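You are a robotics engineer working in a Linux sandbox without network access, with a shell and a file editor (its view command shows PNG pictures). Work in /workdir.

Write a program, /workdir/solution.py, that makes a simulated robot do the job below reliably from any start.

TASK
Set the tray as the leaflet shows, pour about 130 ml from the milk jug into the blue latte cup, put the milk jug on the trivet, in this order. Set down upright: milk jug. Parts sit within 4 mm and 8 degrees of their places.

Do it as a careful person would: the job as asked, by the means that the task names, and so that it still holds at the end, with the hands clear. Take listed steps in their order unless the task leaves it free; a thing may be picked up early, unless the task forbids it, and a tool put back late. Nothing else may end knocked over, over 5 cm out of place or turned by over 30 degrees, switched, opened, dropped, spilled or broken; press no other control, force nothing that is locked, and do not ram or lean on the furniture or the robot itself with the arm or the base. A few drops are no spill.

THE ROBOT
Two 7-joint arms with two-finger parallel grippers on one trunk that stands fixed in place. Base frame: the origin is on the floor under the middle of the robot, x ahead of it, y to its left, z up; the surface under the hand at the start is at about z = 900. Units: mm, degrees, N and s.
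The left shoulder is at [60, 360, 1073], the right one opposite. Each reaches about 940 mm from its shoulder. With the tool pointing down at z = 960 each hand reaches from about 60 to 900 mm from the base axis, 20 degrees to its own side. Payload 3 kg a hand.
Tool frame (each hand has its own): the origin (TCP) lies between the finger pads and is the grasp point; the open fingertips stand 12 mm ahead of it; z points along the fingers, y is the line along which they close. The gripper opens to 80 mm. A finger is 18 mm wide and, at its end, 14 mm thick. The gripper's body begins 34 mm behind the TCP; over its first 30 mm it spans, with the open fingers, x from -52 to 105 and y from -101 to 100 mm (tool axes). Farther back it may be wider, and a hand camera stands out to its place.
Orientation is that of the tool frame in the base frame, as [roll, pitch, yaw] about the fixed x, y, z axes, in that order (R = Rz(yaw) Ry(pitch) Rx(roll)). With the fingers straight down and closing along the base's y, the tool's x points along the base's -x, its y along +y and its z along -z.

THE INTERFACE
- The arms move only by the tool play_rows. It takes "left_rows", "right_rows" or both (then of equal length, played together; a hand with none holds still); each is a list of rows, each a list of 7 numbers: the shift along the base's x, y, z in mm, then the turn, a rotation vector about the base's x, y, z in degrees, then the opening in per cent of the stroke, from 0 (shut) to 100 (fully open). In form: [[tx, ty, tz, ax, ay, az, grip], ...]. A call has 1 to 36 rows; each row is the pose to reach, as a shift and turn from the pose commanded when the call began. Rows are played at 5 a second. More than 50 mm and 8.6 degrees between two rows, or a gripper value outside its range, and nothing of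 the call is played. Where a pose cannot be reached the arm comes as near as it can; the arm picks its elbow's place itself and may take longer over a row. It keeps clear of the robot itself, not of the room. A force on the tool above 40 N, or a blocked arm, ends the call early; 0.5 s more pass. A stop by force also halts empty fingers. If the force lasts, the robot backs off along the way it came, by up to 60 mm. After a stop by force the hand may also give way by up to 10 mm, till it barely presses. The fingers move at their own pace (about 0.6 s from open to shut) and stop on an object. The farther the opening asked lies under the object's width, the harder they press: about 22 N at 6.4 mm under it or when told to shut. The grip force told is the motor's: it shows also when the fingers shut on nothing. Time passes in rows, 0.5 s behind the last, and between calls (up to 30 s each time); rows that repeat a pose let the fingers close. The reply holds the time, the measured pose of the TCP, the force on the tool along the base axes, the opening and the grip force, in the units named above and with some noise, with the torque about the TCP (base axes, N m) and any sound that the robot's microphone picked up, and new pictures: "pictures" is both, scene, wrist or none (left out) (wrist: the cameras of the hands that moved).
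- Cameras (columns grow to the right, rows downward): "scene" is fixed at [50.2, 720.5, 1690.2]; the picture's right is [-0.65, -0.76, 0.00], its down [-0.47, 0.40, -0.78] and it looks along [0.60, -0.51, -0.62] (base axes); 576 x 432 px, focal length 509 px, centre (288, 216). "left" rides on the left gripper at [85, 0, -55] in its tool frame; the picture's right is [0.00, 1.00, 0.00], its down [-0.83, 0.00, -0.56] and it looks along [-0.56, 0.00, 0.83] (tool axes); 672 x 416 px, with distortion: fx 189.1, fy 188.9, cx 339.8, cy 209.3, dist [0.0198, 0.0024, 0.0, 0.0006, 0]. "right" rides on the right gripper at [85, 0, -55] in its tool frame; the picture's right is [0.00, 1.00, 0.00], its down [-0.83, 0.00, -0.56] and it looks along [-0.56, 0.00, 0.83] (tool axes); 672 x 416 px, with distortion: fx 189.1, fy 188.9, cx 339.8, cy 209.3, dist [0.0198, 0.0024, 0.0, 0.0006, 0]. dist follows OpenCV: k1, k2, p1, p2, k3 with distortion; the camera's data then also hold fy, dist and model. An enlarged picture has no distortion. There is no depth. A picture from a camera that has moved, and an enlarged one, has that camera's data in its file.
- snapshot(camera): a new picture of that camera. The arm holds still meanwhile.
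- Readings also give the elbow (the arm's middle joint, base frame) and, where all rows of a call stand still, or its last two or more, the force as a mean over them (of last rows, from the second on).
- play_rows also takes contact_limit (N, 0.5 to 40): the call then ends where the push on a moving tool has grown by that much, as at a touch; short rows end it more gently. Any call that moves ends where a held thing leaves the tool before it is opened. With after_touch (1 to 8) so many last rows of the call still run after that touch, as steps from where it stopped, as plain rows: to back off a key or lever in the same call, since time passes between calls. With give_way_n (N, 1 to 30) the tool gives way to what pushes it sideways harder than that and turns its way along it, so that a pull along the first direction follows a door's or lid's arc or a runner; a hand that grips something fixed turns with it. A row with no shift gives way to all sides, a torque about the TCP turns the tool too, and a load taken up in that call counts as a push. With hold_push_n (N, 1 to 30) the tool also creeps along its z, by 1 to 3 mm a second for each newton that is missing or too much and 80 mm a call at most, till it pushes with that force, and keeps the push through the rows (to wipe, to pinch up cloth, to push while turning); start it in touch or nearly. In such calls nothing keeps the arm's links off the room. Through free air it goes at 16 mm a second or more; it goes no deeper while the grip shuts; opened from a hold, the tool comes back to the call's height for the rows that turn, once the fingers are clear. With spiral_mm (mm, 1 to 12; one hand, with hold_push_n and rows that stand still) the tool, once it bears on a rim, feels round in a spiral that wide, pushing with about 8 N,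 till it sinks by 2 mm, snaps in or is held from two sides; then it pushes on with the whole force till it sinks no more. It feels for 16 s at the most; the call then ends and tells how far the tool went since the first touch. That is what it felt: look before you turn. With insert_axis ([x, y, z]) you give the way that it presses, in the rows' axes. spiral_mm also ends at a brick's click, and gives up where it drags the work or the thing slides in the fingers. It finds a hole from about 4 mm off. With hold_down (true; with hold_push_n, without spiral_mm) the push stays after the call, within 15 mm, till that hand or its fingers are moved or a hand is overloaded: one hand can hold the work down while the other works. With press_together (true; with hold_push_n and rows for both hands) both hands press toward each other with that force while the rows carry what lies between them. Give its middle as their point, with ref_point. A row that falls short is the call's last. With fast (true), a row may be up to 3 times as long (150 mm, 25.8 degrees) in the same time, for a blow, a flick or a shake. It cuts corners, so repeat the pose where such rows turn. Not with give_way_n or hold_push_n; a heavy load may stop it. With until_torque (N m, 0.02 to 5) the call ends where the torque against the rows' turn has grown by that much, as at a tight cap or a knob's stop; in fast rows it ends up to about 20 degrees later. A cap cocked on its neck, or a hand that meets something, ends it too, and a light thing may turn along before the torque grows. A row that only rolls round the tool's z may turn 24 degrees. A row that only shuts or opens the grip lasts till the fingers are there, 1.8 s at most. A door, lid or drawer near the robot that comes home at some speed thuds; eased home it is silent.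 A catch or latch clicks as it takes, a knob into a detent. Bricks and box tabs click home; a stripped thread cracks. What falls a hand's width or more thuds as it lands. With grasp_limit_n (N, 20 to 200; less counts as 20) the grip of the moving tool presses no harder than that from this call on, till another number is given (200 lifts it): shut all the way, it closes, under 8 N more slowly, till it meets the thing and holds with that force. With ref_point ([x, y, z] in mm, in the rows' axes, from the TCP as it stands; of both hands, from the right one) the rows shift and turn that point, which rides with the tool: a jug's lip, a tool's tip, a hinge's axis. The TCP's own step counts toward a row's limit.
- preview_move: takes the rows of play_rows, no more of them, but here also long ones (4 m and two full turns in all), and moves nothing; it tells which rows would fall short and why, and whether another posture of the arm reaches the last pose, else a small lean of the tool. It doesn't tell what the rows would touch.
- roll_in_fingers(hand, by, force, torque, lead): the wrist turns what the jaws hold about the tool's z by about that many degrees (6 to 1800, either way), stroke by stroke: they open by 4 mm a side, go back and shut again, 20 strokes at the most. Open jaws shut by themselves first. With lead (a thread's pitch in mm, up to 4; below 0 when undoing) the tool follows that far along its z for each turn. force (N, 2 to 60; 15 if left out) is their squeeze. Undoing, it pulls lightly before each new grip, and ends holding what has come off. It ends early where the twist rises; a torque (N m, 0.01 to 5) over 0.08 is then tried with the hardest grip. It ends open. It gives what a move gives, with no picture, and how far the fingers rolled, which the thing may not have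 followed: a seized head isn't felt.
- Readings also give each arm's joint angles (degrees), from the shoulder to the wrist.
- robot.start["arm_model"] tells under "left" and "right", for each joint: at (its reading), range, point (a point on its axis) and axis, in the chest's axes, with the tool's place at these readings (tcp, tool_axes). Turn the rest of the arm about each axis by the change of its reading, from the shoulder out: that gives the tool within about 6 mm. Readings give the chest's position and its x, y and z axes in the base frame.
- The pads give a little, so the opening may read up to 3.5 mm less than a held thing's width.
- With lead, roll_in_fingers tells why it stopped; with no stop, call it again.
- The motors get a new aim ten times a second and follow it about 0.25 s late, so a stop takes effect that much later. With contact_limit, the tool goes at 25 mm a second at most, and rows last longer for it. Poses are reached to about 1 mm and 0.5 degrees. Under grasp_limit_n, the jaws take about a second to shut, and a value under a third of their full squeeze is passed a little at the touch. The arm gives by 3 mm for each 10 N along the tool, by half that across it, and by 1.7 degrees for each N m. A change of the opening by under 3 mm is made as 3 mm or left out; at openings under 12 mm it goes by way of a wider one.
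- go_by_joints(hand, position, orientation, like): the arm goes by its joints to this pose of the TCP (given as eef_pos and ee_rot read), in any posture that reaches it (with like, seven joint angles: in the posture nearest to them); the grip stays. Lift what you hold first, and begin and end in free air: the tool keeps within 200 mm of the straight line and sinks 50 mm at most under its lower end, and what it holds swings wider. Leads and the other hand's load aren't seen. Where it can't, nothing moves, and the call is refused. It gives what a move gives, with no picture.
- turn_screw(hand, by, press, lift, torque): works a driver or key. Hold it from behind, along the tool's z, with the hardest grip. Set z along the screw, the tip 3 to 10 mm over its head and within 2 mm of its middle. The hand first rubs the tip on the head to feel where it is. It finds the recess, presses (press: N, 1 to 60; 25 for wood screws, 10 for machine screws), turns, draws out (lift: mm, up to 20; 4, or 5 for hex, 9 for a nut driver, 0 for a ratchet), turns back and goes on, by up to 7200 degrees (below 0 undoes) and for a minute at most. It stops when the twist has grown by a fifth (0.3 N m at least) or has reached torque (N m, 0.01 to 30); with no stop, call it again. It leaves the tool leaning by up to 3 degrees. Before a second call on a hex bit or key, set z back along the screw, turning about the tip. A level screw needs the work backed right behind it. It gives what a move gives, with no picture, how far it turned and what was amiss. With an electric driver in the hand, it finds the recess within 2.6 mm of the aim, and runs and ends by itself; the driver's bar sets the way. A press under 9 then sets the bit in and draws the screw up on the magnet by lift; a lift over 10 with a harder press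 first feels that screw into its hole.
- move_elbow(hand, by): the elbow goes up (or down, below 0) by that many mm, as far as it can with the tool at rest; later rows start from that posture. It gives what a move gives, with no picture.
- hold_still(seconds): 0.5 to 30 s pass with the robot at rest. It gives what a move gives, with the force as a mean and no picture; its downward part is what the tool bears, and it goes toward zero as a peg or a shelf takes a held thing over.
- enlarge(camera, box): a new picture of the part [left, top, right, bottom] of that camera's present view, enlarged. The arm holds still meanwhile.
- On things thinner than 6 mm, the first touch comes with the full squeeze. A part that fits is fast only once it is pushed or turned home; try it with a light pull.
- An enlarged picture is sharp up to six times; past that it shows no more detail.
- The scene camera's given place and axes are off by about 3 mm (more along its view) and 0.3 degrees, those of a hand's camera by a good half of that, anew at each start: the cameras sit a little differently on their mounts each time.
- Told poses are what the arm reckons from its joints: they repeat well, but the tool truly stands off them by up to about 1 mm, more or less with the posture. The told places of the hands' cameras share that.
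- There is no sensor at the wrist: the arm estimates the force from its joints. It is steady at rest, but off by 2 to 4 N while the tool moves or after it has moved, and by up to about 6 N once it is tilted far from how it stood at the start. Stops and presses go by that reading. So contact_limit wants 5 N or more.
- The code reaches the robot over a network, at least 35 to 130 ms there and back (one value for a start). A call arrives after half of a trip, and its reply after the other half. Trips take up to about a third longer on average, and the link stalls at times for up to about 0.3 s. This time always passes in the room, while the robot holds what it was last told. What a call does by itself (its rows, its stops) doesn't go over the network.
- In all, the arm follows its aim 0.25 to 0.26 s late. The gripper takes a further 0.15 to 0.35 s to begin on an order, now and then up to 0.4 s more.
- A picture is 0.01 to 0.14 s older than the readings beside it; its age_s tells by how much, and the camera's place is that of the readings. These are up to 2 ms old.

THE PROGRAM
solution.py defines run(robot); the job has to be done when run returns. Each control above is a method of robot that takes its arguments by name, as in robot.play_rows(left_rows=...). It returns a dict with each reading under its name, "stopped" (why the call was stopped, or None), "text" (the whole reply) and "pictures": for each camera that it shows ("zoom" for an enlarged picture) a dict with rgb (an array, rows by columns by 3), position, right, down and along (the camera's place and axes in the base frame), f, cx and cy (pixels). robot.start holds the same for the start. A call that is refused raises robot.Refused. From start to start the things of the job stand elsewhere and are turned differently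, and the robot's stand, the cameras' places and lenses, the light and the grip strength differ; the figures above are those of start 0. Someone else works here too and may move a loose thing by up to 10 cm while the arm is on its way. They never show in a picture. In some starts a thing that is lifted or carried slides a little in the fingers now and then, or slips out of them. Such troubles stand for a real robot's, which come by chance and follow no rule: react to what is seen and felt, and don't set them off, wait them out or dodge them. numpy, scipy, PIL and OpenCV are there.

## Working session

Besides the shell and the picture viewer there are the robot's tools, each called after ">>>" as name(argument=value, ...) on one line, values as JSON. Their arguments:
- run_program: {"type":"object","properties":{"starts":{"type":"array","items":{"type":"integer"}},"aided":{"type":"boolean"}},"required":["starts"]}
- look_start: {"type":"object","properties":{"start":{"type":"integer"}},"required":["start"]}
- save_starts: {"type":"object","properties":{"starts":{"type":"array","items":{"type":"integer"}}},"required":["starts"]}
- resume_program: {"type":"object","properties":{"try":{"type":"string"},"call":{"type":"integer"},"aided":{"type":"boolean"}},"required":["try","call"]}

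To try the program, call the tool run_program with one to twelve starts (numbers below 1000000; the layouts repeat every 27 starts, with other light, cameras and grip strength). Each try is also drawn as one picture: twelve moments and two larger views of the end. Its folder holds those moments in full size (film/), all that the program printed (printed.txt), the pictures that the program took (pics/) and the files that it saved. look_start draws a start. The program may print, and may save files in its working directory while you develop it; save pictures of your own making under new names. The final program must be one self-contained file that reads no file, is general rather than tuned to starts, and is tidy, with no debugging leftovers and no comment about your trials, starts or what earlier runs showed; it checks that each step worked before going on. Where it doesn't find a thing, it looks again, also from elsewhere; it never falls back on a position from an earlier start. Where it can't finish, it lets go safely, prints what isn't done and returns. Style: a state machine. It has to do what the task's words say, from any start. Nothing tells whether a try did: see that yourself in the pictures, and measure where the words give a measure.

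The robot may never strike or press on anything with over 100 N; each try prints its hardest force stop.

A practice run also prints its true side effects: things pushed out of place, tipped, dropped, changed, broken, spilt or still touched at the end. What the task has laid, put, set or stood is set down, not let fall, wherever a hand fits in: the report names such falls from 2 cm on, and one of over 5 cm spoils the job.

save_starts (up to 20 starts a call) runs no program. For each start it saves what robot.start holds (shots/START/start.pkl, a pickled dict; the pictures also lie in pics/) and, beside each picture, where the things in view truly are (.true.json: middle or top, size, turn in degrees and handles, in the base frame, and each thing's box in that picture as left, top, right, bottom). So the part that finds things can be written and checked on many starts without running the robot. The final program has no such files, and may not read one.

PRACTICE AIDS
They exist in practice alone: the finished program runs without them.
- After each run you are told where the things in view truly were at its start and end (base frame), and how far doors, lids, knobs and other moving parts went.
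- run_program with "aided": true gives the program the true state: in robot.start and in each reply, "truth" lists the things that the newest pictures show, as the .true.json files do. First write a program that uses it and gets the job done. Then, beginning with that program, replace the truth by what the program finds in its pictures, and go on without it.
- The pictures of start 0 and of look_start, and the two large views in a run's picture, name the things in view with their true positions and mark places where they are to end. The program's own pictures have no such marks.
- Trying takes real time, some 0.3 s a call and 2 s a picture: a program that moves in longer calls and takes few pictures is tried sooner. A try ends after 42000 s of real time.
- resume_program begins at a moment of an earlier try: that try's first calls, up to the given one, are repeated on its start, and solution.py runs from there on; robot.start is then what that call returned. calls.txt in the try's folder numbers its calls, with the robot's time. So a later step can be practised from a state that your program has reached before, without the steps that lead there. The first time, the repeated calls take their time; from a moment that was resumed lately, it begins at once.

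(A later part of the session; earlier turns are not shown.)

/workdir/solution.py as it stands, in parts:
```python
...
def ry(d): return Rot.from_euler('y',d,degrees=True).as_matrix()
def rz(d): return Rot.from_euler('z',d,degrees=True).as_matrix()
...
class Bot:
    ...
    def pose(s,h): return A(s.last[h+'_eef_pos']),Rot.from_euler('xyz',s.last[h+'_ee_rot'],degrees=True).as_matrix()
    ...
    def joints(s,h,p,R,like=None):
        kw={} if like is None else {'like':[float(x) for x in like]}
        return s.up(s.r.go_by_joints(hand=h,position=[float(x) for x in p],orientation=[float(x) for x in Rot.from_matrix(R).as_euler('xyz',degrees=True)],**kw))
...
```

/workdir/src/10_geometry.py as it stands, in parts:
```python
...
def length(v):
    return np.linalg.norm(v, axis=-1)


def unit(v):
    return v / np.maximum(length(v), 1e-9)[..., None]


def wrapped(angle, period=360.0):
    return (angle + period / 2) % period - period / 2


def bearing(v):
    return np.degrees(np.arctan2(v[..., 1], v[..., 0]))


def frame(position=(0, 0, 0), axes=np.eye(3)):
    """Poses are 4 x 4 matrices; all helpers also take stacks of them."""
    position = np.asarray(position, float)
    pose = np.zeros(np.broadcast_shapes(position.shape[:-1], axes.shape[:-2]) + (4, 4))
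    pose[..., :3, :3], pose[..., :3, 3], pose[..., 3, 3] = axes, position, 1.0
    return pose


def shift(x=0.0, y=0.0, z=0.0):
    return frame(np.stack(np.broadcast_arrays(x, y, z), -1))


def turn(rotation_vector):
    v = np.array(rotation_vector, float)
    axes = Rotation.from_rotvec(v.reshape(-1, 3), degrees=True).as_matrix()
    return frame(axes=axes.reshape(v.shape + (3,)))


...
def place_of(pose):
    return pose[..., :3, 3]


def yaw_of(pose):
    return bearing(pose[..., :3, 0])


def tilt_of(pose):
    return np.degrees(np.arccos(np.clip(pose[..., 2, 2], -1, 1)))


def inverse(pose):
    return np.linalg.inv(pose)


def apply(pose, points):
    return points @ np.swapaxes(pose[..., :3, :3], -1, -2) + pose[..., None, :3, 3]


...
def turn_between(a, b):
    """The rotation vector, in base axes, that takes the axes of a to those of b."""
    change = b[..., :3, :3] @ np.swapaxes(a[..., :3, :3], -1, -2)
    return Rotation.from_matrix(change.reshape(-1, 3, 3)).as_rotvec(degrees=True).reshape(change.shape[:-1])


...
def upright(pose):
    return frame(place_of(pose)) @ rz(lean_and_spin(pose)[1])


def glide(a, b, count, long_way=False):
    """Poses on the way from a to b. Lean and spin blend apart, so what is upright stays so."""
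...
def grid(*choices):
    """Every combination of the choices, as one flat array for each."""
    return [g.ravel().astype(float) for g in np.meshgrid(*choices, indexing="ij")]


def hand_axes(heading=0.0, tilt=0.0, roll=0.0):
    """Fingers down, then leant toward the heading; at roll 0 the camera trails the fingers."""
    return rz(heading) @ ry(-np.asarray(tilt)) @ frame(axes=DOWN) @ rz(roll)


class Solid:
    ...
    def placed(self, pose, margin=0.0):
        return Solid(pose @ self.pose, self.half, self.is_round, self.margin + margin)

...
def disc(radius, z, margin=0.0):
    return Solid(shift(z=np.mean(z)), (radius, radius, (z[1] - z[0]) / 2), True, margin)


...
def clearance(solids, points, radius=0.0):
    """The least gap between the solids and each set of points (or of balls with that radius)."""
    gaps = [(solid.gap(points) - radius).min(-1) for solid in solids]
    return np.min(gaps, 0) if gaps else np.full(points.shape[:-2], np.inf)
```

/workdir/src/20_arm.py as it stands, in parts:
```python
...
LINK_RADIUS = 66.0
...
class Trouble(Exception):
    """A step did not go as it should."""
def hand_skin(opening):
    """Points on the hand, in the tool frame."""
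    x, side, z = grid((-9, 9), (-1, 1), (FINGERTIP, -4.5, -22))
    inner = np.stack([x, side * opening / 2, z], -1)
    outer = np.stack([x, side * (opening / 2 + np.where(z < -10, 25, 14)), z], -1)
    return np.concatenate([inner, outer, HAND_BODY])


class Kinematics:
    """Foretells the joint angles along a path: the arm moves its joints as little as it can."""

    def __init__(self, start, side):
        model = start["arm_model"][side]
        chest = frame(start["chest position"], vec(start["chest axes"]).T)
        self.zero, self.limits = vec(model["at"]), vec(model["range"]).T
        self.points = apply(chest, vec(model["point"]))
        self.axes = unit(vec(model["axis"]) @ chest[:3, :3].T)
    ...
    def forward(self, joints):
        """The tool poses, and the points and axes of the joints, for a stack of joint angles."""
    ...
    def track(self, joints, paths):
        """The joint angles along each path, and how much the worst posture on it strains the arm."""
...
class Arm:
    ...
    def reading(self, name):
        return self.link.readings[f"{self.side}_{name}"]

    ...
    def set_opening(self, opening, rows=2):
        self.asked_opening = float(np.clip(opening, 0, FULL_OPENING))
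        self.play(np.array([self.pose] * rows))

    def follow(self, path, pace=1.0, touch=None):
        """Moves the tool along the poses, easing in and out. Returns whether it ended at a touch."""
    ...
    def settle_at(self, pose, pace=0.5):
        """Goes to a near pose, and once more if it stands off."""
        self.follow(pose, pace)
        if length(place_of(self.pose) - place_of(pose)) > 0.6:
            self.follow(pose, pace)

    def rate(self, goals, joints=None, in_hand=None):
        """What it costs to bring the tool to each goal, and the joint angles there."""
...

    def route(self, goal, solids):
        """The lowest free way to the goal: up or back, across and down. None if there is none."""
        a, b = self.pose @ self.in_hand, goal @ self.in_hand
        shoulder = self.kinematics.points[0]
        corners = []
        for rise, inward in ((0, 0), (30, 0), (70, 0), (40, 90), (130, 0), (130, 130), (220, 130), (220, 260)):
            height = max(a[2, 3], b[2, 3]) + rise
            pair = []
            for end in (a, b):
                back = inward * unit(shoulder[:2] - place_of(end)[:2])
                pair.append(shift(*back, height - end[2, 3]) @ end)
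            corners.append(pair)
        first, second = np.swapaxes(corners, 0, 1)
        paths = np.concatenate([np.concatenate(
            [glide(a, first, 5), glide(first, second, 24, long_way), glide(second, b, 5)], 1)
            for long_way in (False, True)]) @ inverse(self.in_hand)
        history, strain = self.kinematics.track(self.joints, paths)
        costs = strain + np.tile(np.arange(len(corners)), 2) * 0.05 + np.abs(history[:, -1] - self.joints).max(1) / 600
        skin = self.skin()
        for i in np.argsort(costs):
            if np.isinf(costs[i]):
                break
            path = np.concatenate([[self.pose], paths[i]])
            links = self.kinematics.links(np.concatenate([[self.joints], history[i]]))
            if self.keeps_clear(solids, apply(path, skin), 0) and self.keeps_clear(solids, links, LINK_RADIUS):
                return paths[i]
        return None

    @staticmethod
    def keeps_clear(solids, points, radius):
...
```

View /workdir/tmp/a.png

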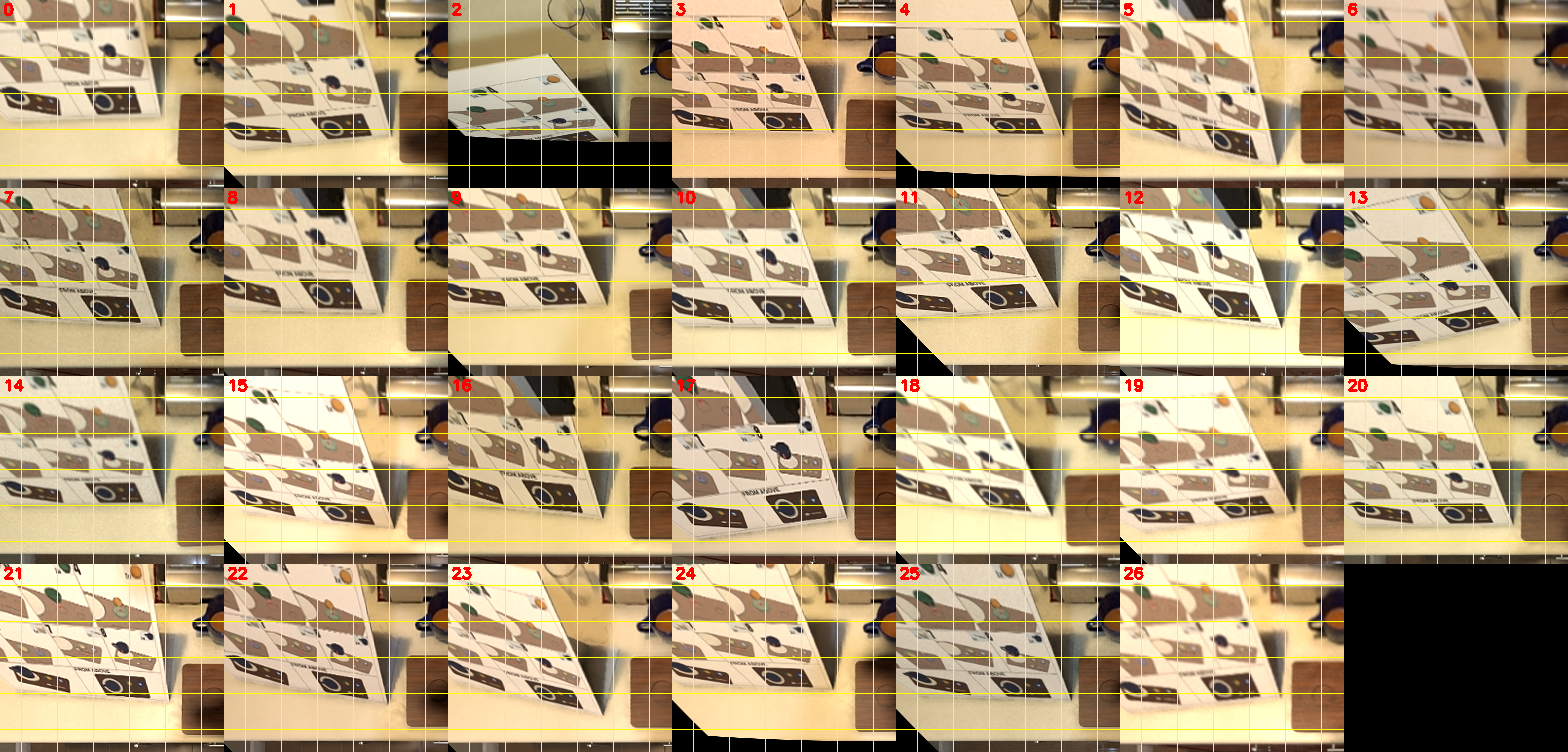

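```bash
cd /workdir
cat > src/00_head.py <<'E'
"""Latte service: sets the tray as the leaflet shows, pours the milk and puts the jug on the trivet."""

import cv2
import numpy as np
from scipy.spatial.transform import Rotation


E
cat > src/30_things.py <<'E'
# ---------------------------------------------------------------- the things

TRAY, BOARD, TRIVET = "serving board", "crockery board", "trivet"
SAUCER, CUP, JUG, SPOON = "latte saucer", "blue latte cup", "milk jug", "latte spoon"
BISCUIT_DISH, BISCUIT, SUGAR_DISH, SUGAR = "biscuit dish", "almond biscuit", "sugar dish", "sugar lump"

COUNTER_TOP = 900.0

# A thing's frame has its origin under the middle of its foot, z up and x toward its handle.
SHAPES = {
    TRAY: [box((-165, 165), (-95, 95), (0, 16))],
    BOARD: [box((-155, 155), (-120, 120), (0, 10))],
    TRIVET: [disc(56, (0, 8))],
    SAUCER: [disc(70, (15, 21)), disc(50, (7, 15)), disc(30, (0, 7))],
    BISCUIT_DISH: [disc(29, (11, 22)), disc(23, (0, 11))],
    SUGAR_DISH: [disc(24, (10, 19)), disc(18, (0, 10))],
    BISCUIT: [disc(16.5, (0, 19))],
    SUGAR: [box((-8, 8), (-8, 8), (0, 16))],
    SPOON: [box((-60, 60), (-11, 11), (0, 8))],
    CUP: [disc(50, (25, 65)), disc(40, (0, 25)), box((45, 85), (-6, 6), (15, 60))],
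    JUG: [disc(44, (0, 70)), disc(42, (70, 110)), box((41, 75), (-9, 9), (28, 104)), box((-58, -41), (-9, 9), (95, 110))],
}

# The leaflet's steps: each part, what it goes on, and its place there.
LEAFLET = {
    SAUCER: (TRAY, shift(-78, 0, 11)),
    BISCUIT_DISH: (TRAY, shift(48, 34, 11)),
    BISCUIT: (BISCUIT_DISH, shift(z=4)),
    SUGAR_DISH: (TRAY, shift(122, 34, 11)),
    SUGAR: (SUGAR_DISH, shift(z=4)),
    SPOON: (TRAY, shift(80, -52, 11)),
    CUP: (SAUCER, shift(z=6) @ rz(180)),
}

# Around the espresso machine, measured from the spot under its power button.
FURNITURE = [
    box((-18, 400), (-178, 92), (0, 560), 15),
    box((-57, 0), (-178, 92), (0, 61), 8),
    rod((-105, -65, 193), (0, -94, 208), 14, 20),
    box((85, 400), (-900, -178), (0, 150), 10),
    box((0, 330), (70, 600), (-200, 0)).placed(shift(x=-400) @ ry(-54), 8),
    box((-210, 400), (70, 600), (0, 268), 8),
]
E
cat > dev/build.sh <<'E'
#!/bin/bash
# build.sh [extra files] -> solution.py
cd /workdir; python3 - "$@" <<'P'
import sys,glob
fs=sorted(glob.glob('src/*.py'))+['dev/'+a for a in sys.argv[1:]]
open('solution.py','w').write('\n\n\n'.join(open(f).read().strip('\n') for f in fs)+'\n')
P
python3 -m py_compile solution.py
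E
chmod +x dev/build.sh
cat > dev/x0.py <<'E'
# dev base: truth + logging
import pickle
np.set_printoptions(precision=1,suppress=True,linewidth=200)
SIZE_Z={TRAY:16,BOARD:19,TRIVET:8,SAUCER:21,BISCUIT_DISH:22,SUGAR_DISH:19,BISCUIT:19,SUGAR:16,SPOON:8,CUP:65,JUG:110}
OFFX={CUP:17.5,JUG:9}
def true_pose(t,lean_dir=None):
    n=t['name']; T=frame(t['centre'])
    tilt=t['tilt'] if n!=SUGAR else abs(wrapped(t['tilt'],90))
    if tilt>1 and lean_dir is not None: T=T@turn(np.cross(UP,lean_dir)*tilt)
    return T@rz(t['yaw'])@shift(-OFFX.get(n,0),0,-SIZE_Z[n]/2)
class DevLink(Link):
    def __init__(s,robot):
        super().__init__(robot); s.T={}; s.log=[]; s.n=0; s.tag=''; s.note(robot.start)
    def note(s,r):
        tr=r.get('truth')
        if tr:
            for t in (tr['things'] if isinstance(tr,dict) else tr): s.T[t['name']]=t
    def call(s,name,**a):
        r=super().call(name,**a); s.n+=1; s.note(r)
        if name in('snapshot','enlarge'):
            k='zoom' if name=='enlarge' else a['camera']
            s.log.append(dict(pic=r['pictures'][k],hand=a['camera'],tag=s.tag,truth=r.get('truth'),call=s.n,state={k:v for k,v in s.readings.items() if k not in('pictures','truth','text','arm_model')}))
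        return r
    def save(s): pickle.dump(s.log,open('log.pkl','wb'))
def st(a): return f"t={a.link.readings['time_s']} n={a.link.n} p={a.reading('eef_pos')} F={a.reading('contact_force')} M={a.reading('moment')} o={a.opening} g={a.reading('grip_force')} q={a.joints.round()}"
def tr(link,n):
    t=link.T[n]; return f"{n} {t['centre']} yaw {t['yaw']} tilt {t['tilt']} z {t['foot_top_z']}"
CAM=frame((85,0,-55),np.array([[0,1,0],[-0.827,0,-0.562],[-0.562,0,0.827]]).T)
def zoom(arm,P,half,tag=''):
    link=arm.link; link.tag=tag; k=link.robot.start['pictures'].get(arm.side,dict(f=189.1,cx=339.8,cy=209.3,dist=[.0198,.0024]))
    q=apply(inverse(arm.pose@CAM),vec(P)[None])[0]; x,y=q[0]/q[2],q[1]/q[2]; r2=x*x+y*y
    d=k.get('dist',[0,0]); g=1+d[0]*r2+d[1]*r2*r2; H,W=416,672
    u,v=k['cx']+k['f']*x*g,k['cy']+k['f']*y*g; hh=min(H/2,max(H/12,k['f']*half/q[2]*np.sqrt(1+r2))); hw=hh*W/H
    u=np.clip(u,hw,W-hw); v=np.clip(v,hh,H-hh)
    return link.call('enlarge',camera=arm.side,box=[int(u-hw),int(v-hh),int(u+hw),int(v+hh)])
def snap(arm,tag=''):
    arm.link.tag=tag; return arm.link.call('snapshot',camera=arm.side)
def run(robot):
    link=DevLink(robot)
    try: main(link)
    finally: link.save()
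E
cat > dev/x1.py <<'E'
def about(point,motion): return frame(point)@motion@frame(-vec(point))
class X:
    def __init__(s,link):
        s.link=link; s.arms={h:Arm(link,h) for h in('left','right')}; s.P={}
        s.refresh()
        j=link.T[JUG]['centre']; s.machine=shift(j[0]+137,j[1]+188,900)
    def refresh(s,*names):
        T=s.link.T
        if BOARD in T and BOARD not in s.P: s.P[BOARD]=true_pose(T[BOARD]); s.P[BOARD][2,3]=900
        if BOARD not in s.P: s.P[BOARD]=true_pose(T[SPOON])@shift(41,82,0); s.P[BOARD][2,3]=900
        for n in names or SHAPES:
            if n==BOARD or n not in T: continue
            l=apply(inverse(s.P[BOARD]),vec(T[n]['centre'])[None])[0]; k=int(abs(l[1])-120>abs(l[0])-155)
            s.P[n]=true_pose(T[n],s.P[BOARD][:3,k]*np.sign(l[k]))
    def solids(s,arm,without=()):
        out=[box((-2000,2000),(-2000,2000),(0,900),1)]+[f.placed(s.machine) for f in FURNITURE]
        for n,P in s.P.items():
            if n not in without and n!=arm.held: out+=[q.placed(P,1 if n in(TRAY,BOARD) else 3) for q in SHAPES[n]]
        return out+[q for a in s.arms.values() if a is not arm for q in a.solids()]
    def go(s,arm,goal,pace=1,without=()):
        path=arm.route(goal,s.solids(arm,without))
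        if path is None: raise Trouble('no route '+st(arm))
        arm.follow(path,pace)
    def park(s,arm):
        y=400 if arm.side=='left' else -430
        s.go(arm,shift(330,y,1270)@hand_axes(0,0,0))
    def choose(s,name,G,opening,targets,pref=0,arms=None,without=(),raise_=8):
        best=[]
        for arm in arms or s.arms.values():
            skin=hand_skin(opening); picks=s.P[name]@G
            gap=clearance(s.solids(arm,(name,))[:-3],apply(picks,skin)); ok=np.where(gap>0)[0]
            if not len(ok): continue
            c,q=arm.rate(picks[ok]); c=c+(np.zeros(len(G))+pref)[ok]+0.5/(1+gap[ok])
            top=[i for i in np.argsort(c)[:40] if np.isfinite(c[i])]
            if not top: continue
            i,j=[g.astype(int) for g in grid(top,range(len(targets)))]
            places=targets[j]@G[ok[i]]
            gap2=clearance(s.solids(arm,(name,)+tuple(without))[:-3],apply(shift(z=raise_)@places,skin)); k=gap2>0; i,j,places,gap2=i[k],j[k],places[k],gap2[k]
            if not len(i): continue
            c2,q2=arm.rate(places,q[i],inverse(G[ok[i]])); tot=c[i]+c2+0.5/(1+gap2); b=np.argmin(tot)
            if np.isfinite(tot[b]): best.append((tot[b],arm,G[ok[i[b]]],targets[j[b]],q[i[b]],q2[b],gap[ok[i[b]]],gap2[b]))
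        if not best: raise Trouble('no plan '+name)
        b=min(best,key=lambda b:b[0]); print(name,b[1].side,'cost %.2f'%b[0],b[4].round(),b[5].round(),'gaps %.1f %.1f'%b[6:],'tilts',tilt_of(s.P[name]@b[2]@EMPTY).round(),tilt_of(b[3]@b[2]@EMPTY).round())
        return b[1:4]
    def target(s,name):
        base,T=LEAFLET[name]; P=upright(s.P[base]); return frame(place_of(P))@rz(yaw_of(s.P[TRAY]))@T
def across(z,spins,leans,back=PAD_MIDDLE):
    a,l=grid(spins,leans); return shift(z=z)@hand_axes(a,l)@shift(z=-back),np.abs(l)/100
SP=np.arange(0,360,15)
GR={BISCUIT_DISH:(*across(22,SP,(0,12,-12,24,-24,36,-36)),72),SUGAR_DISH:(*across(19,SP,(0,12,-12,24,-24,36,-36)),62),
    BISCUIT:(*across(6,SP,(0,12,-12,24,-24),FINGERTIP),48),SUGAR:(*across(10,(0,90,180,270),(0,12,-12,24,-24),FINGERTIP),30)}
g,c=across(3,(0,180),(0,12,-12),FINGERTIP); GR[SPOON]=(shift(x=3)@g,c,26)
SPINS={SUGAR:(0,90,180,270),SPOON:(0,),CUP:(0,)}
def small(x,name):
    G,pref,opening=GR[name]; link=x.link
    arm,g,tgt=x.choose(name,G,opening,x.target(name)@rz(vec(list(SPINS.get(name,np.arange(0,360,30))))),pref,without=(BISCUIT_DISH,SUGAR_DISH),raise_=15)
    for a in x.arms.values():
        if a is not arm: x.park(a)
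    pick=x.P[name]@g; arm.asked_opening=opening
    x.go(arm,pick@shift(z=-45)); zoom(arm,at(x.P[name],z=10),75 if name==SPOON else 45,name+' before')
    arm.settle_at(pick@shift(z=-15)); t=arm.follow(pick,0.4,touch=8); arm.set_opening(0,4); print(' shut',t,st(arm))
    arm.held,arm.in_hand=name,inverse(arm.pose)@x.P[name]
    arm.follow(shift(z=45)@arm.pose,0.5); zoom(arm,at(arm.pose@arm.in_hand,z=10),75 if name==SPOON else 45,name+' held'); print(' held',tr(link,name),'expected',at(arm.pose@arm.in_hand,z=SIZE_Z[name]/2),arm.opening)
    place=tgt@inverse(arm.in_hand)
    floor={BISCUIT:933,SUGAR:930}.get(name,916)+1
    up=max(0,floor-apply(place,hand_skin(arm.opening))[:,2].min()); place=shift(z=up)@place
    x.go(arm,shift(z=40)@place); zoom(arm,at(tgt,z=25),75,name+' hover')
    err=vec(link.T[name]['centre'])-at(arm.pose@arm.in_hand,z=SIZE_Z[name]/2); err[2]=0; place=frame(-err)@place
    arm.settle_at(shift(z=12)@place); t=arm.follow(place,0.3,touch=6); zoom(arm,at(tgt,z=10),45,name+' down'); print(' down up=%.1f'%up,t,st(arm),tr(link,name))
    arm.set_opening(arm.opening+10,3); arm.held,arm.in_hand=None,EMPTY
    arm.follow(arm.pose@shift(z=-50),0.5); zoom(arm,at(tgt,z=10),75 if name==SPOON else 45,name+' placed'); print(' placed',tr(link,name),'want',at(tgt,z=SIZE_Z[name]/2)); x.refresh(name,TRAY)
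def saucer_grasp(roll): return shift(-70,0,19.5)@hand_axes(0,73,roll)
def wedged(g,w):
    normal=np.sign(g[...,2,1])[...,None]*g[...,:3,1]; tip=at(g,z=13)+1.5*normal; w=np.asarray(w,float)
    width=13*np.sin(np.radians(w))+3*np.cos(np.radians(w))
    return frame(tip)@ry(w)@frame(-tip)@frame(-normal*((width-3)/2)[...,None])@g
def saucer(x):
    link=x.link; name=SAUCER
    a,r=grid(SP,(90,-90)); G=rz(a)@wedged(saucer_grasp(r),47+0*a)
    arm,g,tgt=x.choose(name,G,20,x.target(name)@rz(np.arange(0,360,15.)),raise_=6)
    i=np.argmin(np.abs(G-g).sum((1,2))); a,r=a[i],r[i]
    for o in x.arms.values():
        if o is not arm: x.park(o)
    rest=x.P[name]@rz(a); g0=saucer_grasp(r); tgt=tgt@rz(a)
    def arc(rest,steps): return np.array([rest@about((30,0,0),ry(th))@wedged(g0,max(0,73-t-th)) for th,t in steps])
    pick=arc(rest,[(0,26)])[0]; arm.asked_opening=20
    x.go(arm,pick@shift(z=-45)); zoom(arm,at(rest,z=15),85,'saucer before'); arm.settle_at(pick@shift(z=-20)); t=arm.follow(pick,0.4,touch=8); arm.set_opening(0,4); print(' shut',t,st(arm))
    arm.follow(arc(rest,[(7,33),(14,40),(22,46)]),0.3); arm.held,arm.in_hand=name,inverse(g0)
    arm.follow(shift(z=30)@arm.pose,0.5); zoom(arm,at(arm.pose@arm.in_hand,z=15),85,'saucer held'); print(' held',tr(link,name),'expected',at(arm.pose@arm.in_hand,z=10.5),arm.opening)
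    x.go(arm,shift(z=35)@arc(tgt,[(22,51)])[0],0.7); snap(arm,'saucer hover')
    err=vec(link.T[name]['centre'])-at(arm.pose@arm.in_hand,z=10.5); print(' err',err); err[2]=0; tgt=frame(-err)@tgt@shift(-1,0,0.5)
    arm.settle_at(shift(z=10)@arc(tgt,[(20,48)])[0]); arm.follow(arc(tgt,[(17,46),(11,40),(5,32)]),0.15); print(st(arm))
    for w in(14,19,24): arm.set_opening(w)
    arm.held,arm.in_hand=None,EMPTY; arm.follow(arm.pose@shift(z=-45),0.4); zoom(arm,at(tgt,z=15),85,'saucer placed'); print(' placed',tr(link,name),tr(link,TRAY)); x.refresh(name,TRAY); print(' want',place_of(x.target(name)))
def cup(x):
    link=x.link; name=CUP
    a,l,r=grid(np.r_[35:330:10],(0,12,-12,24,-24),(0,180))
    G=rz(a)@shift(47.2,0,58)@ry(10)@hand_axes(90,l,r)@shift(z=-PAD_MIDDLE)
    arm,g,tgt=x.choose(name,G,26,x.target(name)[None],np.abs(l)/100,raise_=0)
    for o in x.arms.values():
        if o is not arm: x.park(o)
    pick=x.P[name]@g; arm.asked_opening=26; print(' grasp at',bearing(place_of(g)))
    x.go(arm,pick@shift(z=-32)); zoom(arm,at(x.P[name],z=55),75,'cup before'); arm.follow(pick,0.4,touch=8); arm.set_opening(0,4); print(' shut',st(arm))
    arm.held,arm.in_hand=name,inverse(arm.pose)@x.P[name]
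    arm.follow(shift(z=12)@arm.pose,0.2); snap(arm,'cup held'); print(' held',tr(link,name),'expected',at(arm.pose@arm.in_hand,17.5,0,32.5),arm.opening)
    place=tgt@inverse(arm.in_hand); x.go(arm,shift(z=25)@place,0.5); snap(arm,'cup hover'); print(' hover',tr(link,name),'expected',at(arm.pose@arm.in_hand,17.5,0,32.5),st(arm))
    t=arm.follow(shift(z=-3)@place,0.2,touch=7); snap(arm,'cup down'); print(' down',t,tr(link,name),place_of(place),st(arm)); arm.set_opening(22,3); arm.held,arm.in_hand=None,EMPTY
    arm.follow(arm.pose@shift(z=-60),0.4); zoom(arm,at(tgt,z=50),90,'cup placed'); print(' placed',tr(link,name),'want',at(tgt,17.5,0,32.5),yaw_of(tgt),tr(link,SAUCER)); x.refresh(name,TRAY,SAUCER)
def main(link):
    x=X(link)
    saucer(x)
    for n in(BISCUIT_DISH,BISCUIT,SUGAR_DISH,SUGAR,SPOON): small(x,n)
    cup(x)
    for a in x.arms.values(): x.park(a)
    print('calls',link.n)
E
cat > dev/fake.py <<'E'
# kinematic stand-in for the robot, to test planning offline
import pickle,json,glob,sys,time,importlib.util,numpy as np
def load():
    sp=importlib.util.spec_from_file_location('sol','/workdir/solution.py'); m=importlib.util.module_from_spec(sp); sp.loader.exec_module(m); return m
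class Fake:
    class Refused(Exception): pass
    def __init__(s,S,n):
        s.S=S; s.start=pickle.load(open(f'/workdir/shots/{n}/start.pkl','rb')); s.T={}
        for f in glob.glob(f'/workdir/shots/{n}/pics/*.true.json'):
            for t in json.load(open(f))['things']: s.T[t['name']]=t
        s.start['truth']=list(s.T.values()); s.r={k:v for k,v in s.start.items() if k not in('truth','pictures')}; s.r['stopped']=None
        s.K={h:S.Kinematics(s.start,h) for h in('left','right')}; s.worst=0
    def set(s,h,q):
        P=s.K[h].forward(q[None])[0][0]; s.r[h+'_joint angles']=list(q); s.r[h+'_eef_pos']=list(P[:3,3].round(1)); s.r[h+'_ee_rot']=list(s.S.Rotation.from_matrix(P[:3,:3]).as_euler('xyz',degrees=True))
    def play_rows(s,**k):
        S=s.S
        for h in('left','right'):
            if h+'_rows' not in k: continue
            rows=np.array(k[h+'_rows']); q=np.array(s.r[h+'_joint angles']); P=s.K[h].forward(q[None])[0][0]
            d=np.diff(np.vstack([np.zeros(6),rows[:,:6]]),axis=0); assert len(rows)<=36 and S.length(d[:,:3]).max()<=50,(len(rows),S.length(d[:,:3]).max())
            path=S.frame(P[:3,3]+rows[:,:3],(S.turn(rows[:,3:6])@P)[:,:3,:3]); assert S.length(S.turn_between(np.concatenate([[P],path[:-1]]),path)).max()<=8.6
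            H,st=s.K[h].track(q,path[None]); s.set(h,H[0,-1]); s.r[h+'_opening']=rows[-1,6]*.8; s.r['time_s']+=len(rows)*.2+.5; s.worst=max(s.worst,st[0])
        return dict(s.r)
    def snapshot(s,camera): return dict(s.r,pictures={camera:None})
    def enlarge(s,camera,box): return dict(s.r,pictures={'zoom':None})
    def hold_still(s,seconds): return dict(s.r)
E
dev/build.sh x0.py x1.py; cat > tmp/f1.py <<'E'
import sys,time; sys.path.insert(0,'dev')
from fake import *
S=load()
for n in map(int,sys.argv[1:]):
    print('=====',n); r=Fake(S,n); link=S.DevLink(r); x=S.X(link); t0=time.time()
    class Q:
        def write(s,t):
            if 'cost' in t or s.on: sys.__stdout__.write(t)
    import builtins
    S.print=lambda *a: builtins.print(*a) if len(a)>2 and 'cost' in str(a[2]) else None
    def refresh(name,*a): x.P[name]=x.target(name)
    x.refresh=refresh
    link.T=type('D',(dict,),{'__getitem__':lambda s,k:dict(dict.__getitem__(s,k),centre=[S.at(a.pose@a.in_hand,z=S.SIZE_Z[k]/2) for a in x.arms.values() if a.held][0]) if any(a.held for a in x.arms.values()) else dict.__getitem__(s,k)})(link.T)
    for f in [S.saucer]+[lambda x,n=n:S.small(x,n) for n in(S.BISCUIT_DISH,S.BISCUIT,S.SUGAR_DISH,S.SUGAR,S.SPOON)]+[S.cup]:
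        try: f(x)
        except S.Trouble as e:
            print('   TROUBLE',e)
            for a in x.arms.values(): a.held,a.in_hand=None,S.EMPTY
    print('cpu %.1f'%(time.time()-t0),'robot t',round(r.r['time_s']),'worst',r.worst)
E
python3 tmp/f1.py 0 16
```

```text
===== 0
latte saucer right cost 0.27 [ 18.  29.   7. 100. -35.  59.  24.] [ 36.  35.  21.  92. -47.  54.   9.] gaps 4.9 4.5 tilts 26.0 26.0
biscuit dish right cost 0.20 [ -7.  14.   7. 122.  -3.  44.  53.] [ 19.  33.  18.  94. -12.  55.  74.] gaps 12.5 21.6 tilts 0.0 0.0
almond biscuit right cost 0.27 [-28.  22.   7. 113.  36.  65.  43.] [ 19.  33.  18.  94. -12.  55.  59.] gaps 4.7 19.0 tilts 38.0 0.0
sugar dish right cost 0.19 [  9.  12.  12. 126.  -4.  43.  92.] [ 13.  26.  18. 105. -10.  50.  68.] gaps 9.0 14.6 tilts 0.0 0.0
sugar lump right cost 0.15 [-12.  30.   6.  98.  -4.  53.  46.] [  9.  26.  22. 105. -12.  51.  40.] gaps 9.0 23.0 tilts 0.0 0.0
latte spoon right cost 0.33 [-17.   5.  28. 136.  -3.  40. -77.] [  5.  22.  33. 116. -16.  46. -40.] gaps 11.0 12.0 tilts 0.0 0.0
blue latte cup right cost 0.49 [ 20.  53.  26.  63. -48.  57. -86.] [ 29.  34.  27.  89. -45.  67. -47.] gaps 6.6 14.0 tilts 26.0 26.0
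   TROUBLE no route t=109.00000000000001 n=105 p=[np.float64(753.3), np.float64(79.3), np.float64(973.1)] F=[0.0, 0.0, 0.0] M=[0.0, 0.0, 0.0] o=0.0 g=0.0 q=[ 18.  53.  29.  63. -51.  59. -86.]
cpu 3.1 robot t 109 worst 0.03053199872075714
===== 16
latte saucer left cost 0.34 [ 22.  29.  15. 103. -45.  38.  -9.] [ 11.  12.   2. 127. -41.  41.  14.] gaps 3.0 4.5 tilts 26.0 26.0
biscuit dish right cost 0.53 [18. 50. -5. 64.  9. 67.  4.] [46. 55. -4. 62. -3. 40. 16.] gaps 10.6 12.0 tilts 4.0 24.0
   TROUBLE no route t=30.299999999999997 n=19 p=[np.float64(329.9), np.float64(-429.4), np.float64(1270.4)] F=[0.0, 0.0, 0.0] M=[0.0, 0.0, 0.0] o=80.0 g=0.1 q=[  8. -50. -12. 130.  -9.  99.  -2.]
almond biscuit right cost 0.29 [ 18.  23.  -1. 110.   1.  48.  25.] [14. 47.  2. 68. -2. 65.  2.] gaps 5.5 22.0 tilts 0.0 0.0
sugar dish left cost 0.28 [40. 46.  9. 71. -7. 64. -6.] [22. 29. -2. 99.  2. 52.  4.] gaps 9.0 19.5 tilts 0.0 0.0
   TROUBLE no route t=45.199999999999996 n=35 p=[np.float64(790.4), np.float64(-155.9), np.float64(996.5)] F=[0.0, 0.0, 0.0] M=[0.0, 0.0, 0.0] o=10.0 g=0.1 q=[13. 44.  4. 64. -3. 72.  2.]
sugar lump right cost 0.19 [21. 36. -1. 86.  0. 57. 37.] [ 17.  10.   2. 127.  -0.  43.  19.] gaps 9.0 27.5 tilts 0.0 0.0
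latte spoon left cost 0.25 [ 40.  28.  -4. 100.   2.  52. -56.] [ 28.  15. -10. 122.   4.  43. -74.] gaps 11.0 12.0 tilts 0.0 0.0
blue latte cup left cost 0.62 [ 10.  30.  -7.  99.  33.  32. -80.] [   5.    3.   -4.  134.   40.   33. -108.] gaps 14.8 2.5 tilts 26.0 26.0
   TROUBLE no route t=77.30000000000001 n=68 p=[np.float64(603.0), np.float64(177.0), np.float64(979.5)] F=[0.0, 0.0, 0.0] M=[0.0, 0.0, 0.0] o=10.0 g=0.1 q=[ 28.  10. -10. 120.   2.  50. -73.]
cpu 3.1 robot t 77 worst 0.0005524608981768637
```

```bash
cd /workdir; cat >> dev/x0.py <<'E'
_kc=Arm.keeps_clear; WHY=[]
def _keeps(solids,points,radius):
    ok=_kc(solids,points,radius)
    if not ok:
        for s in solids:
            if not _kc([s],points,radius):
                g=s.gap(points).min(1)-radius; WHY.append(f"r{radius} solid {place_of(s.pose).round()} {s.half.round()} ends {g[0]:.0f} {g[-1]:.0f} min {g.min():.0f}@{g.argmin()}"); break
    return ok
Arm.keeps_clear=staticmethod(_keeps)
E
python3 - <<'E'
s=open('/workdir/dev/x1.py').read()
s=s.replace("        path=arm.route(goal,s.solids(arm,without))\n        if path is None: raise Trouble('no route '+st(arm))","        WHY.clear(); path=arm.route(goal,s.solids(arm,without))\n        if path is None: raise Trouble('no route '+arm.side+str(place_of(arm.pose))+str(place_of(goal))+'\\n     '.join(['']+WHY[:9]))")
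open('/workdir/dev/x1.py','w').write(s)
E
dev/build.sh x0.py x1.py; python3 tmp/f1.py 0 16 | grep -v cost
```

```text
===== 0
   TROUBLE no route right[753.3  79.3 973.1][ 556.7  127.9 1003.6]
     r0 solid [ 850.   96. 1100.] [14. 14. 55.] ends 6 151 min -7@5
     r0 solid [ 850.   96. 1100.] [14. 14. 55.] ends 6 151 min -11@4
     r0 solid [ 850.   96. 1100.] [14. 14. 55.] ends 6 151 min -18@9
     r0 solid [769.  -5. 935.] [44. 44. 35.] ends 21 135 min 7@3
     r0 solid [ 850.   96. 1100.] [14. 14. 55.] ends 6 151 min -0@1
     r0 solid [ 850.   96. 1100.] [14. 14. 55.] ends 6 151 min -10@2
     r0 solid [ 850.   96. 1100.] [14. 14. 55.] ends 6 151 min -33@5
cpu 2.9 robot t 109 worst 0.03053199872075714
===== 16
   TROUBLE no route right[ 329.9 -429.4 1270.4][ 800.7 -159.7  976.8]
   TROUBLE no route right[ 790.4 -155.9  996.5][ 330. -430. 1270.]
   TROUBLE no route left[603.  177.  979.5][778.1 309.8 989.9]
     r0 solid [ 898.  290. 1100.] [14. 14. 55.] ends 141 16 min 3@25
     r0 solid [ 898.  290. 1100.] [14. 14. 55.] ends 141 16 min -4@26
     r0 solid [ 898.  290. 1100.] [14. 14. 55.] ends 141 16 min 0@25
     r0 solid [729. 704. 975.] [165. 265. 100.] ends 150 7 min 3@31
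     r0 solid [ 898.  290. 1100.] [14. 14. 55.] ends 141 16 min 8@33
     r0 solid [729. 704. 975.] [165. 265. 100.] ends 150 7 min 5@33
     r0 solid [729. 704. 975.] [165. 265. 100.] ends 150 7 min 5@33
     r0 solid [729. 704. 975.] [165. 265. 100.] ends 150 7 min 4@33
cpu 2.9 robot t 77 worst 0.0005524608981768637
```

```bash
cd /workdir; python3 - <<'E'
s=open('src/20_arm.py').read()
i=s.index("    def route(self, goal, solids):")
s=s[:i]+'''    def route(self, goal, solids):
        """A low, free way to the goal: up or back, across and down. None if there is none."""
        a, b = self.pose @ self.in_hand, goal @ self.in_hand
        rise, back_a, back_b = grid((0, 25, 55, 95, 150, 230, 320), (0, 100, 220), (0, 100, 220))
        height = min(a[2, 3], b[2, 3]) + rise

        def corner(end, back):
            inward = unit(self.kinematics.points[0, :2] - end[:2, 3])
            return shift(back * inward[0], back * inward[1], np.maximum(height - end[2, 3], 0)) @ end

        first, second = corner(a, back_a), corner(b, back_b)
        paths = np.concatenate([np.concatenate(
            [glide(a, first, 6), glide(first, second, 24, long_way), glide(second, b, 6)], 1)
            for long_way in (False, True)]) @ inverse(self.in_hand)
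        history, strain = self.kinematics.track(self.joints, paths)
        detour = np.tile(rise / 1000 + (back_a + back_b) / 1500, 2)
        costs = strain + detour + np.abs(history[:, -1] - self.joints).max(1) / 600
        skin, best, least = self.skin(), None, np.inf
        for i in np.argsort(costs):
            if costs[i] >= least:
                break
            links = self.kinematics.links(np.concatenate([[self.joints], history[i]]))
            cost = costs[i] + crowding(solids, links, LINK_RADIUS)
            if cost < least:
                cost += crowding(solids, apply(np.concatenate([[self.pose], paths[i]]), skin))
            if cost < least:
                best, least = paths[i], cost
        return best
'''
s=s.replace('''class Kinematics:''','''def crowding(solids, points, radius=0.0):
    """Grows as a way passes a solid closer than its ends do, and is infinite if it runs into one."""
    cost = 0.0
    for solid in solids:
        if solid.gap(points.mean(1)).min() > length(np.ptp(points[0], axis=0)) + radius:
            continue
        gaps = solid.gap(points).min(1) - radius
        ends = min(gaps[0], gaps[-1]) - 1.5
        if gaps.min() < min(0, ends):
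            return np.inf
        cost += 0.05 * max(0, min(15, ends) - gaps.min())
    return cost


class Kinematics:''')
open('src/20_arm.py','w').write(s)
s=open('dev/x0.py').read()
s=s[:s.index('_kc=Arm')]+'''_kc=crowding; WHY=[]
def crowding(solids,points,radius=0.0):
    c=_kc(solids,points,radius)
    if np.isinf(c):
        for s in solids:
            if np.isinf(_kc([s],points,radius)):
                g=s.gap(points).min(1)-radius; WHY.append(f"r{radius} solid {place_of(s.pose).round()} {s.half.round()} ends {g[0]:.0f} {g[-1]:.0f} min {g.min():.0f}@{g.argmin()}"); break
    return c
'''
open('dev/x0.py','w').write(s)
E
dev/build.sh x0.py x1.py; python3 tmp/f1.py $(seq 0 13) > tmp/o1.txt & python3 tmp/f1.py $(seq 14 26) > tmp/o2.txt; wait; cat tmp/o1.txt tmp/o2.txt | grep -v cost | grep -v '^  *r' | paste -s | sed 's/=====/\n/g' | cut -c1-260; cat tmp/o1.txt tmp/o2.txt | grep 'blue latte' | cut -c15-
```

```text
 0	cpu 5.0 robot t 121 worst 0.005320361838094021	
 1	cpu 4.3 robot t 122 worst 0.2894924512416194	
 2	   TROUBLE no route right[603.2 229.3 973.1][ 406.7  267.3 1003.6]	cpu 4.8 robot t 118 worst 0.08473454309384251	
 3	cpu 3.9 robot t 123 worst 1.0850044246407715	
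 4	cpu 5.5 robot t 130 worst 0	
 5	cpu 4.0 robot t 126 worst 0.024689420575179536	
 6	cpu 4.4 robot t 123 worst 0.326416533210938	
 7	cpu 5.1 robot t 130 worst 0	
 8	cpu 3.7 robot t 120 worst 0.029415117373667192	
 9	   TROUBLE no route right[697.   84.9 973.1][ 491.9  116.9 1003.6]	cpu 4.5 robot t 105 worst 9.763711801845695e-07	
 10	   TROUBLE no route right[617.8 167.2 982.7][ 762.4 -270.4  972.8]	cpu 3.4 robot t 109 worst 0.054620804969255324	
 11	   TROUBLE no route right[647.  134.9 973.1][ 461.   169.3 1003.6]	cpu 4.5 robot t 128 worst 0.06746954179827974	
 12	cpu 4.7 robot t 120 worst 0.1440183187990513	
 13	cpu 4.0 robot t 127 worst 0.09226199373391582	
 14	cpu 4.2 robot t 127 worst 0.07394846396561654	
 15	   TROUBLE no route right[697.   84.9 973.1][ 511.   119.3 1003.6]	cpu 4.6 robot t 118 worst 0.02593104605492621	
 16	cpu 3.9 robot t 125 worst 0.010100121320386932	
 17	cpu 3.8 robot t 143 worst 1.0728100843533939	
 18	   TROUBLE no plan blue latte cup	cpu 3.7 robot t 113 worst 0	
 19	   TROUBLE no route right[647.  134.9 973.1][ 447.9  168.9 1003.6]	cpu 5.5 robot t 125 worst 0.0005933054620138915	
 20	cpu 3.7 robot t 123 worst 0.03331577722547814	
 21	   TROUBLE no route left[483.9 133.  979.5][673.1 266.5 989.9]	cpu 4.0 robot t 103 worst 0	
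 22	   TROUBLE no route right[647.  184.9 973.1][ 461.   219.3 1003.6]	cpu 5.0 robot t 121 worst 0.022864921749191913	
 23	cpu 3.7 robot t 124 worst 0.036245084814906195	
 24	   TROUBLE no route right[643.7 131.  973.1][ 457.   158.9 1003.6]	cpu 4.3 robot t 118 worst 0.002438349416346884	
 25	   TROUBLE no route right[578.6 199.8 982.7][ 734.9 -229.1  970.4]	cpu 3.6 robot t 105 worst 0.06947487283240296	
 26	cpu 3.8 robot t 133 worst 0.043857612186123114
 right cost 0.49 [ 22.  52.  22.  63. -45.  56. -87.] [ 32.  33.  23.  90. -42.  66. -48.] gaps 6.6 14.0 tilts 26.0 26.0
 left cost 1.27 [ 13.  16.  -7. 122.  36.  23. -81.] [   8.  -14.   -8.  153.   39.   31. -110.] gaps 8.4 1.2 tilts 26.0 26.0
 right cost 0.46 [ 38.  51.  23.  64. -47.  64. -71.] [ 51.  42.  24.  74. -41.  79. -38.] gaps 7.2 22.8 tilts 26.0 26.0
 left cost 1.28 [ -6.  12.  19. 126. -19.  29.  -5.] [  0. -24.  15. 163.  10.  25. -41.] gaps 7.0 18.0 tilts 16.0 16.0
 right cost 0.65 [ 37.  56.  12.  54. -35.  58. -91.] [ 49.  37.  11.  82. -37.  63. -58.] gaps 2.2 15.9 tilts 26.0 26.0
 left cost 0.81 [-15.  24.  19. 109.  23.  34.  86.] [-27.  -3.  22. 139.  39.  45.  51.] gaps 1.5 21.8 tilts 26.0 26.0
 right cost 0.73 [ 32.  62.  15.  44. -38.  62. -91.] [ 41.  37.  14.  82. -38.  66. -53.] gaps 7.2 24.1 tilts 26.0 26.0
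 right cost 0.47 [ 16.  55.  34.  63. -55.  60. -84.] [ 20.  33.  37.  94. -51.  66. -48.] gaps 7.2 24.1 tilts 26.0 26.0
 left cost 0.72 [ -4.  24.  11. 109.  27.  33.  87.] [-12.  -3.  14. 139.  39.  42.  56.] gaps 1.5 21.5 tilts 26.0 26.0
 right cost 0.45 [ 27.  44.  17.  75. -42.  57. -72.] [ 36.  25.  20. 101. -38.  65. -41.] gaps 8.1 24.1 tilts 26.0 26.0
 left cost 0.84 [ 12.  25.  -2. 107.  34.  33.  88.] [  7.  -4.  -0. 141.  40.  38.  60.] gaps 1.5 9.2 tilts 26.0 26.0
 right cost 0.52 [ 35.  42.  13.  76. -40.  58. -68.] [ 47.  30.  15.  92. -35.  70. -37.] gaps 8.1 22.5 tilts 26.0 26.0
 left cost 0.47 [  7.  24.  -0. 107.   5.  34. -55.] [  4.  -7.   4. 146.  17.  29. -84.] gaps 5.4 25.4 tilts 16.0 16.0
 left cost 0.82 [ -4.  16.  12. 120.  32.  30.  84.] [ -8. -13.  13. 150.  44.  40.  57.] gaps 1.5 24.1 tilts 26.0 26.0
 left cost 0.79 [ -6.  23.  10. 111.  27.  29. -86.] [ -16.   -6.   12.  143.   42.   39. -121.] gaps 3.7 2.3 tilts 26.0 26.0
 right cost 0.53 [ 28.  44.  16.  75. -42.  57. -73.] [ 37.  27.  18.  96. -37.  67. -41.] gaps 7.5 23.4 tilts 26.0 26.0
 left cost 0.66 [ 15.  31. -15.  97.  41.  40.  85.] [ 13.   4. -15. 132.  40.  40.  62.] gaps 6.2 15.6 tilts 26.0 26.0
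 left cost 1.29 [ -51.   62.   76.  104.  -82.   50. -163.] [ -87.   60.   94.  142.  -79.   45. -179.] gaps 7.2 24.1 tilts 26.0 26.0
plan blue latte cup
 right cost 0.52 [ 27.  45.  26.  76. -49.  62. -65.] [ 36.  30.  30.  95. -42.  71. -35.] gaps 8.1 24.1 tilts 26.0 26.0
 left cost 0.81 [ 16.  25.  -6. 107.  36.  34.  87.] [ 12.  -3.  -5. 139.  39.  40.  59.] gaps 1.5 11.7 tilts 26.0 26.0
 left cost 0.86 [ 15.  16.  -7. 120.  40.  30. -98.] [  12.  -16.   -7.  154.   39.   33. -113.] gaps 3.7 3.4 tilts 26.0 26.0
 right cost 0.54 [ 45.  51.   5.  61. -32.  63. -72.] [ 58.  37.   5.  78. -29.  74. -40.] gaps 8.1 22.5 tilts 26.0 26.0
 left cost 0.77 [  9.  24.  -3. 108.  36.  36.  83.] [  5.  -3.  -2. 139.  38.  42.  57.] gaps 1.5 21.5 tilts 26.0 26.0
 right cost 0.51 [ 13.  50.  47.  78. -65.  67. -63.] [ 16.  36.  53.  97. -57.  75. -35.] gaps 11.6 24.1 tilts 26.0 26.0
 left cost 0.85 [  9.  16.  -1. 119.  38.  32.  80.] [  5. -11.  -2. 148.  39.  40.  56.] gaps 1.5 21.5 tilts 26.0 26.0
 left cost 0.77 [-117.  -43.  117.  106.   73.   47.   87.] [-68. -20.  71. 143.  63.  44.  59.] gaps 13.0 1.2 tilts 26.0 26.0
```

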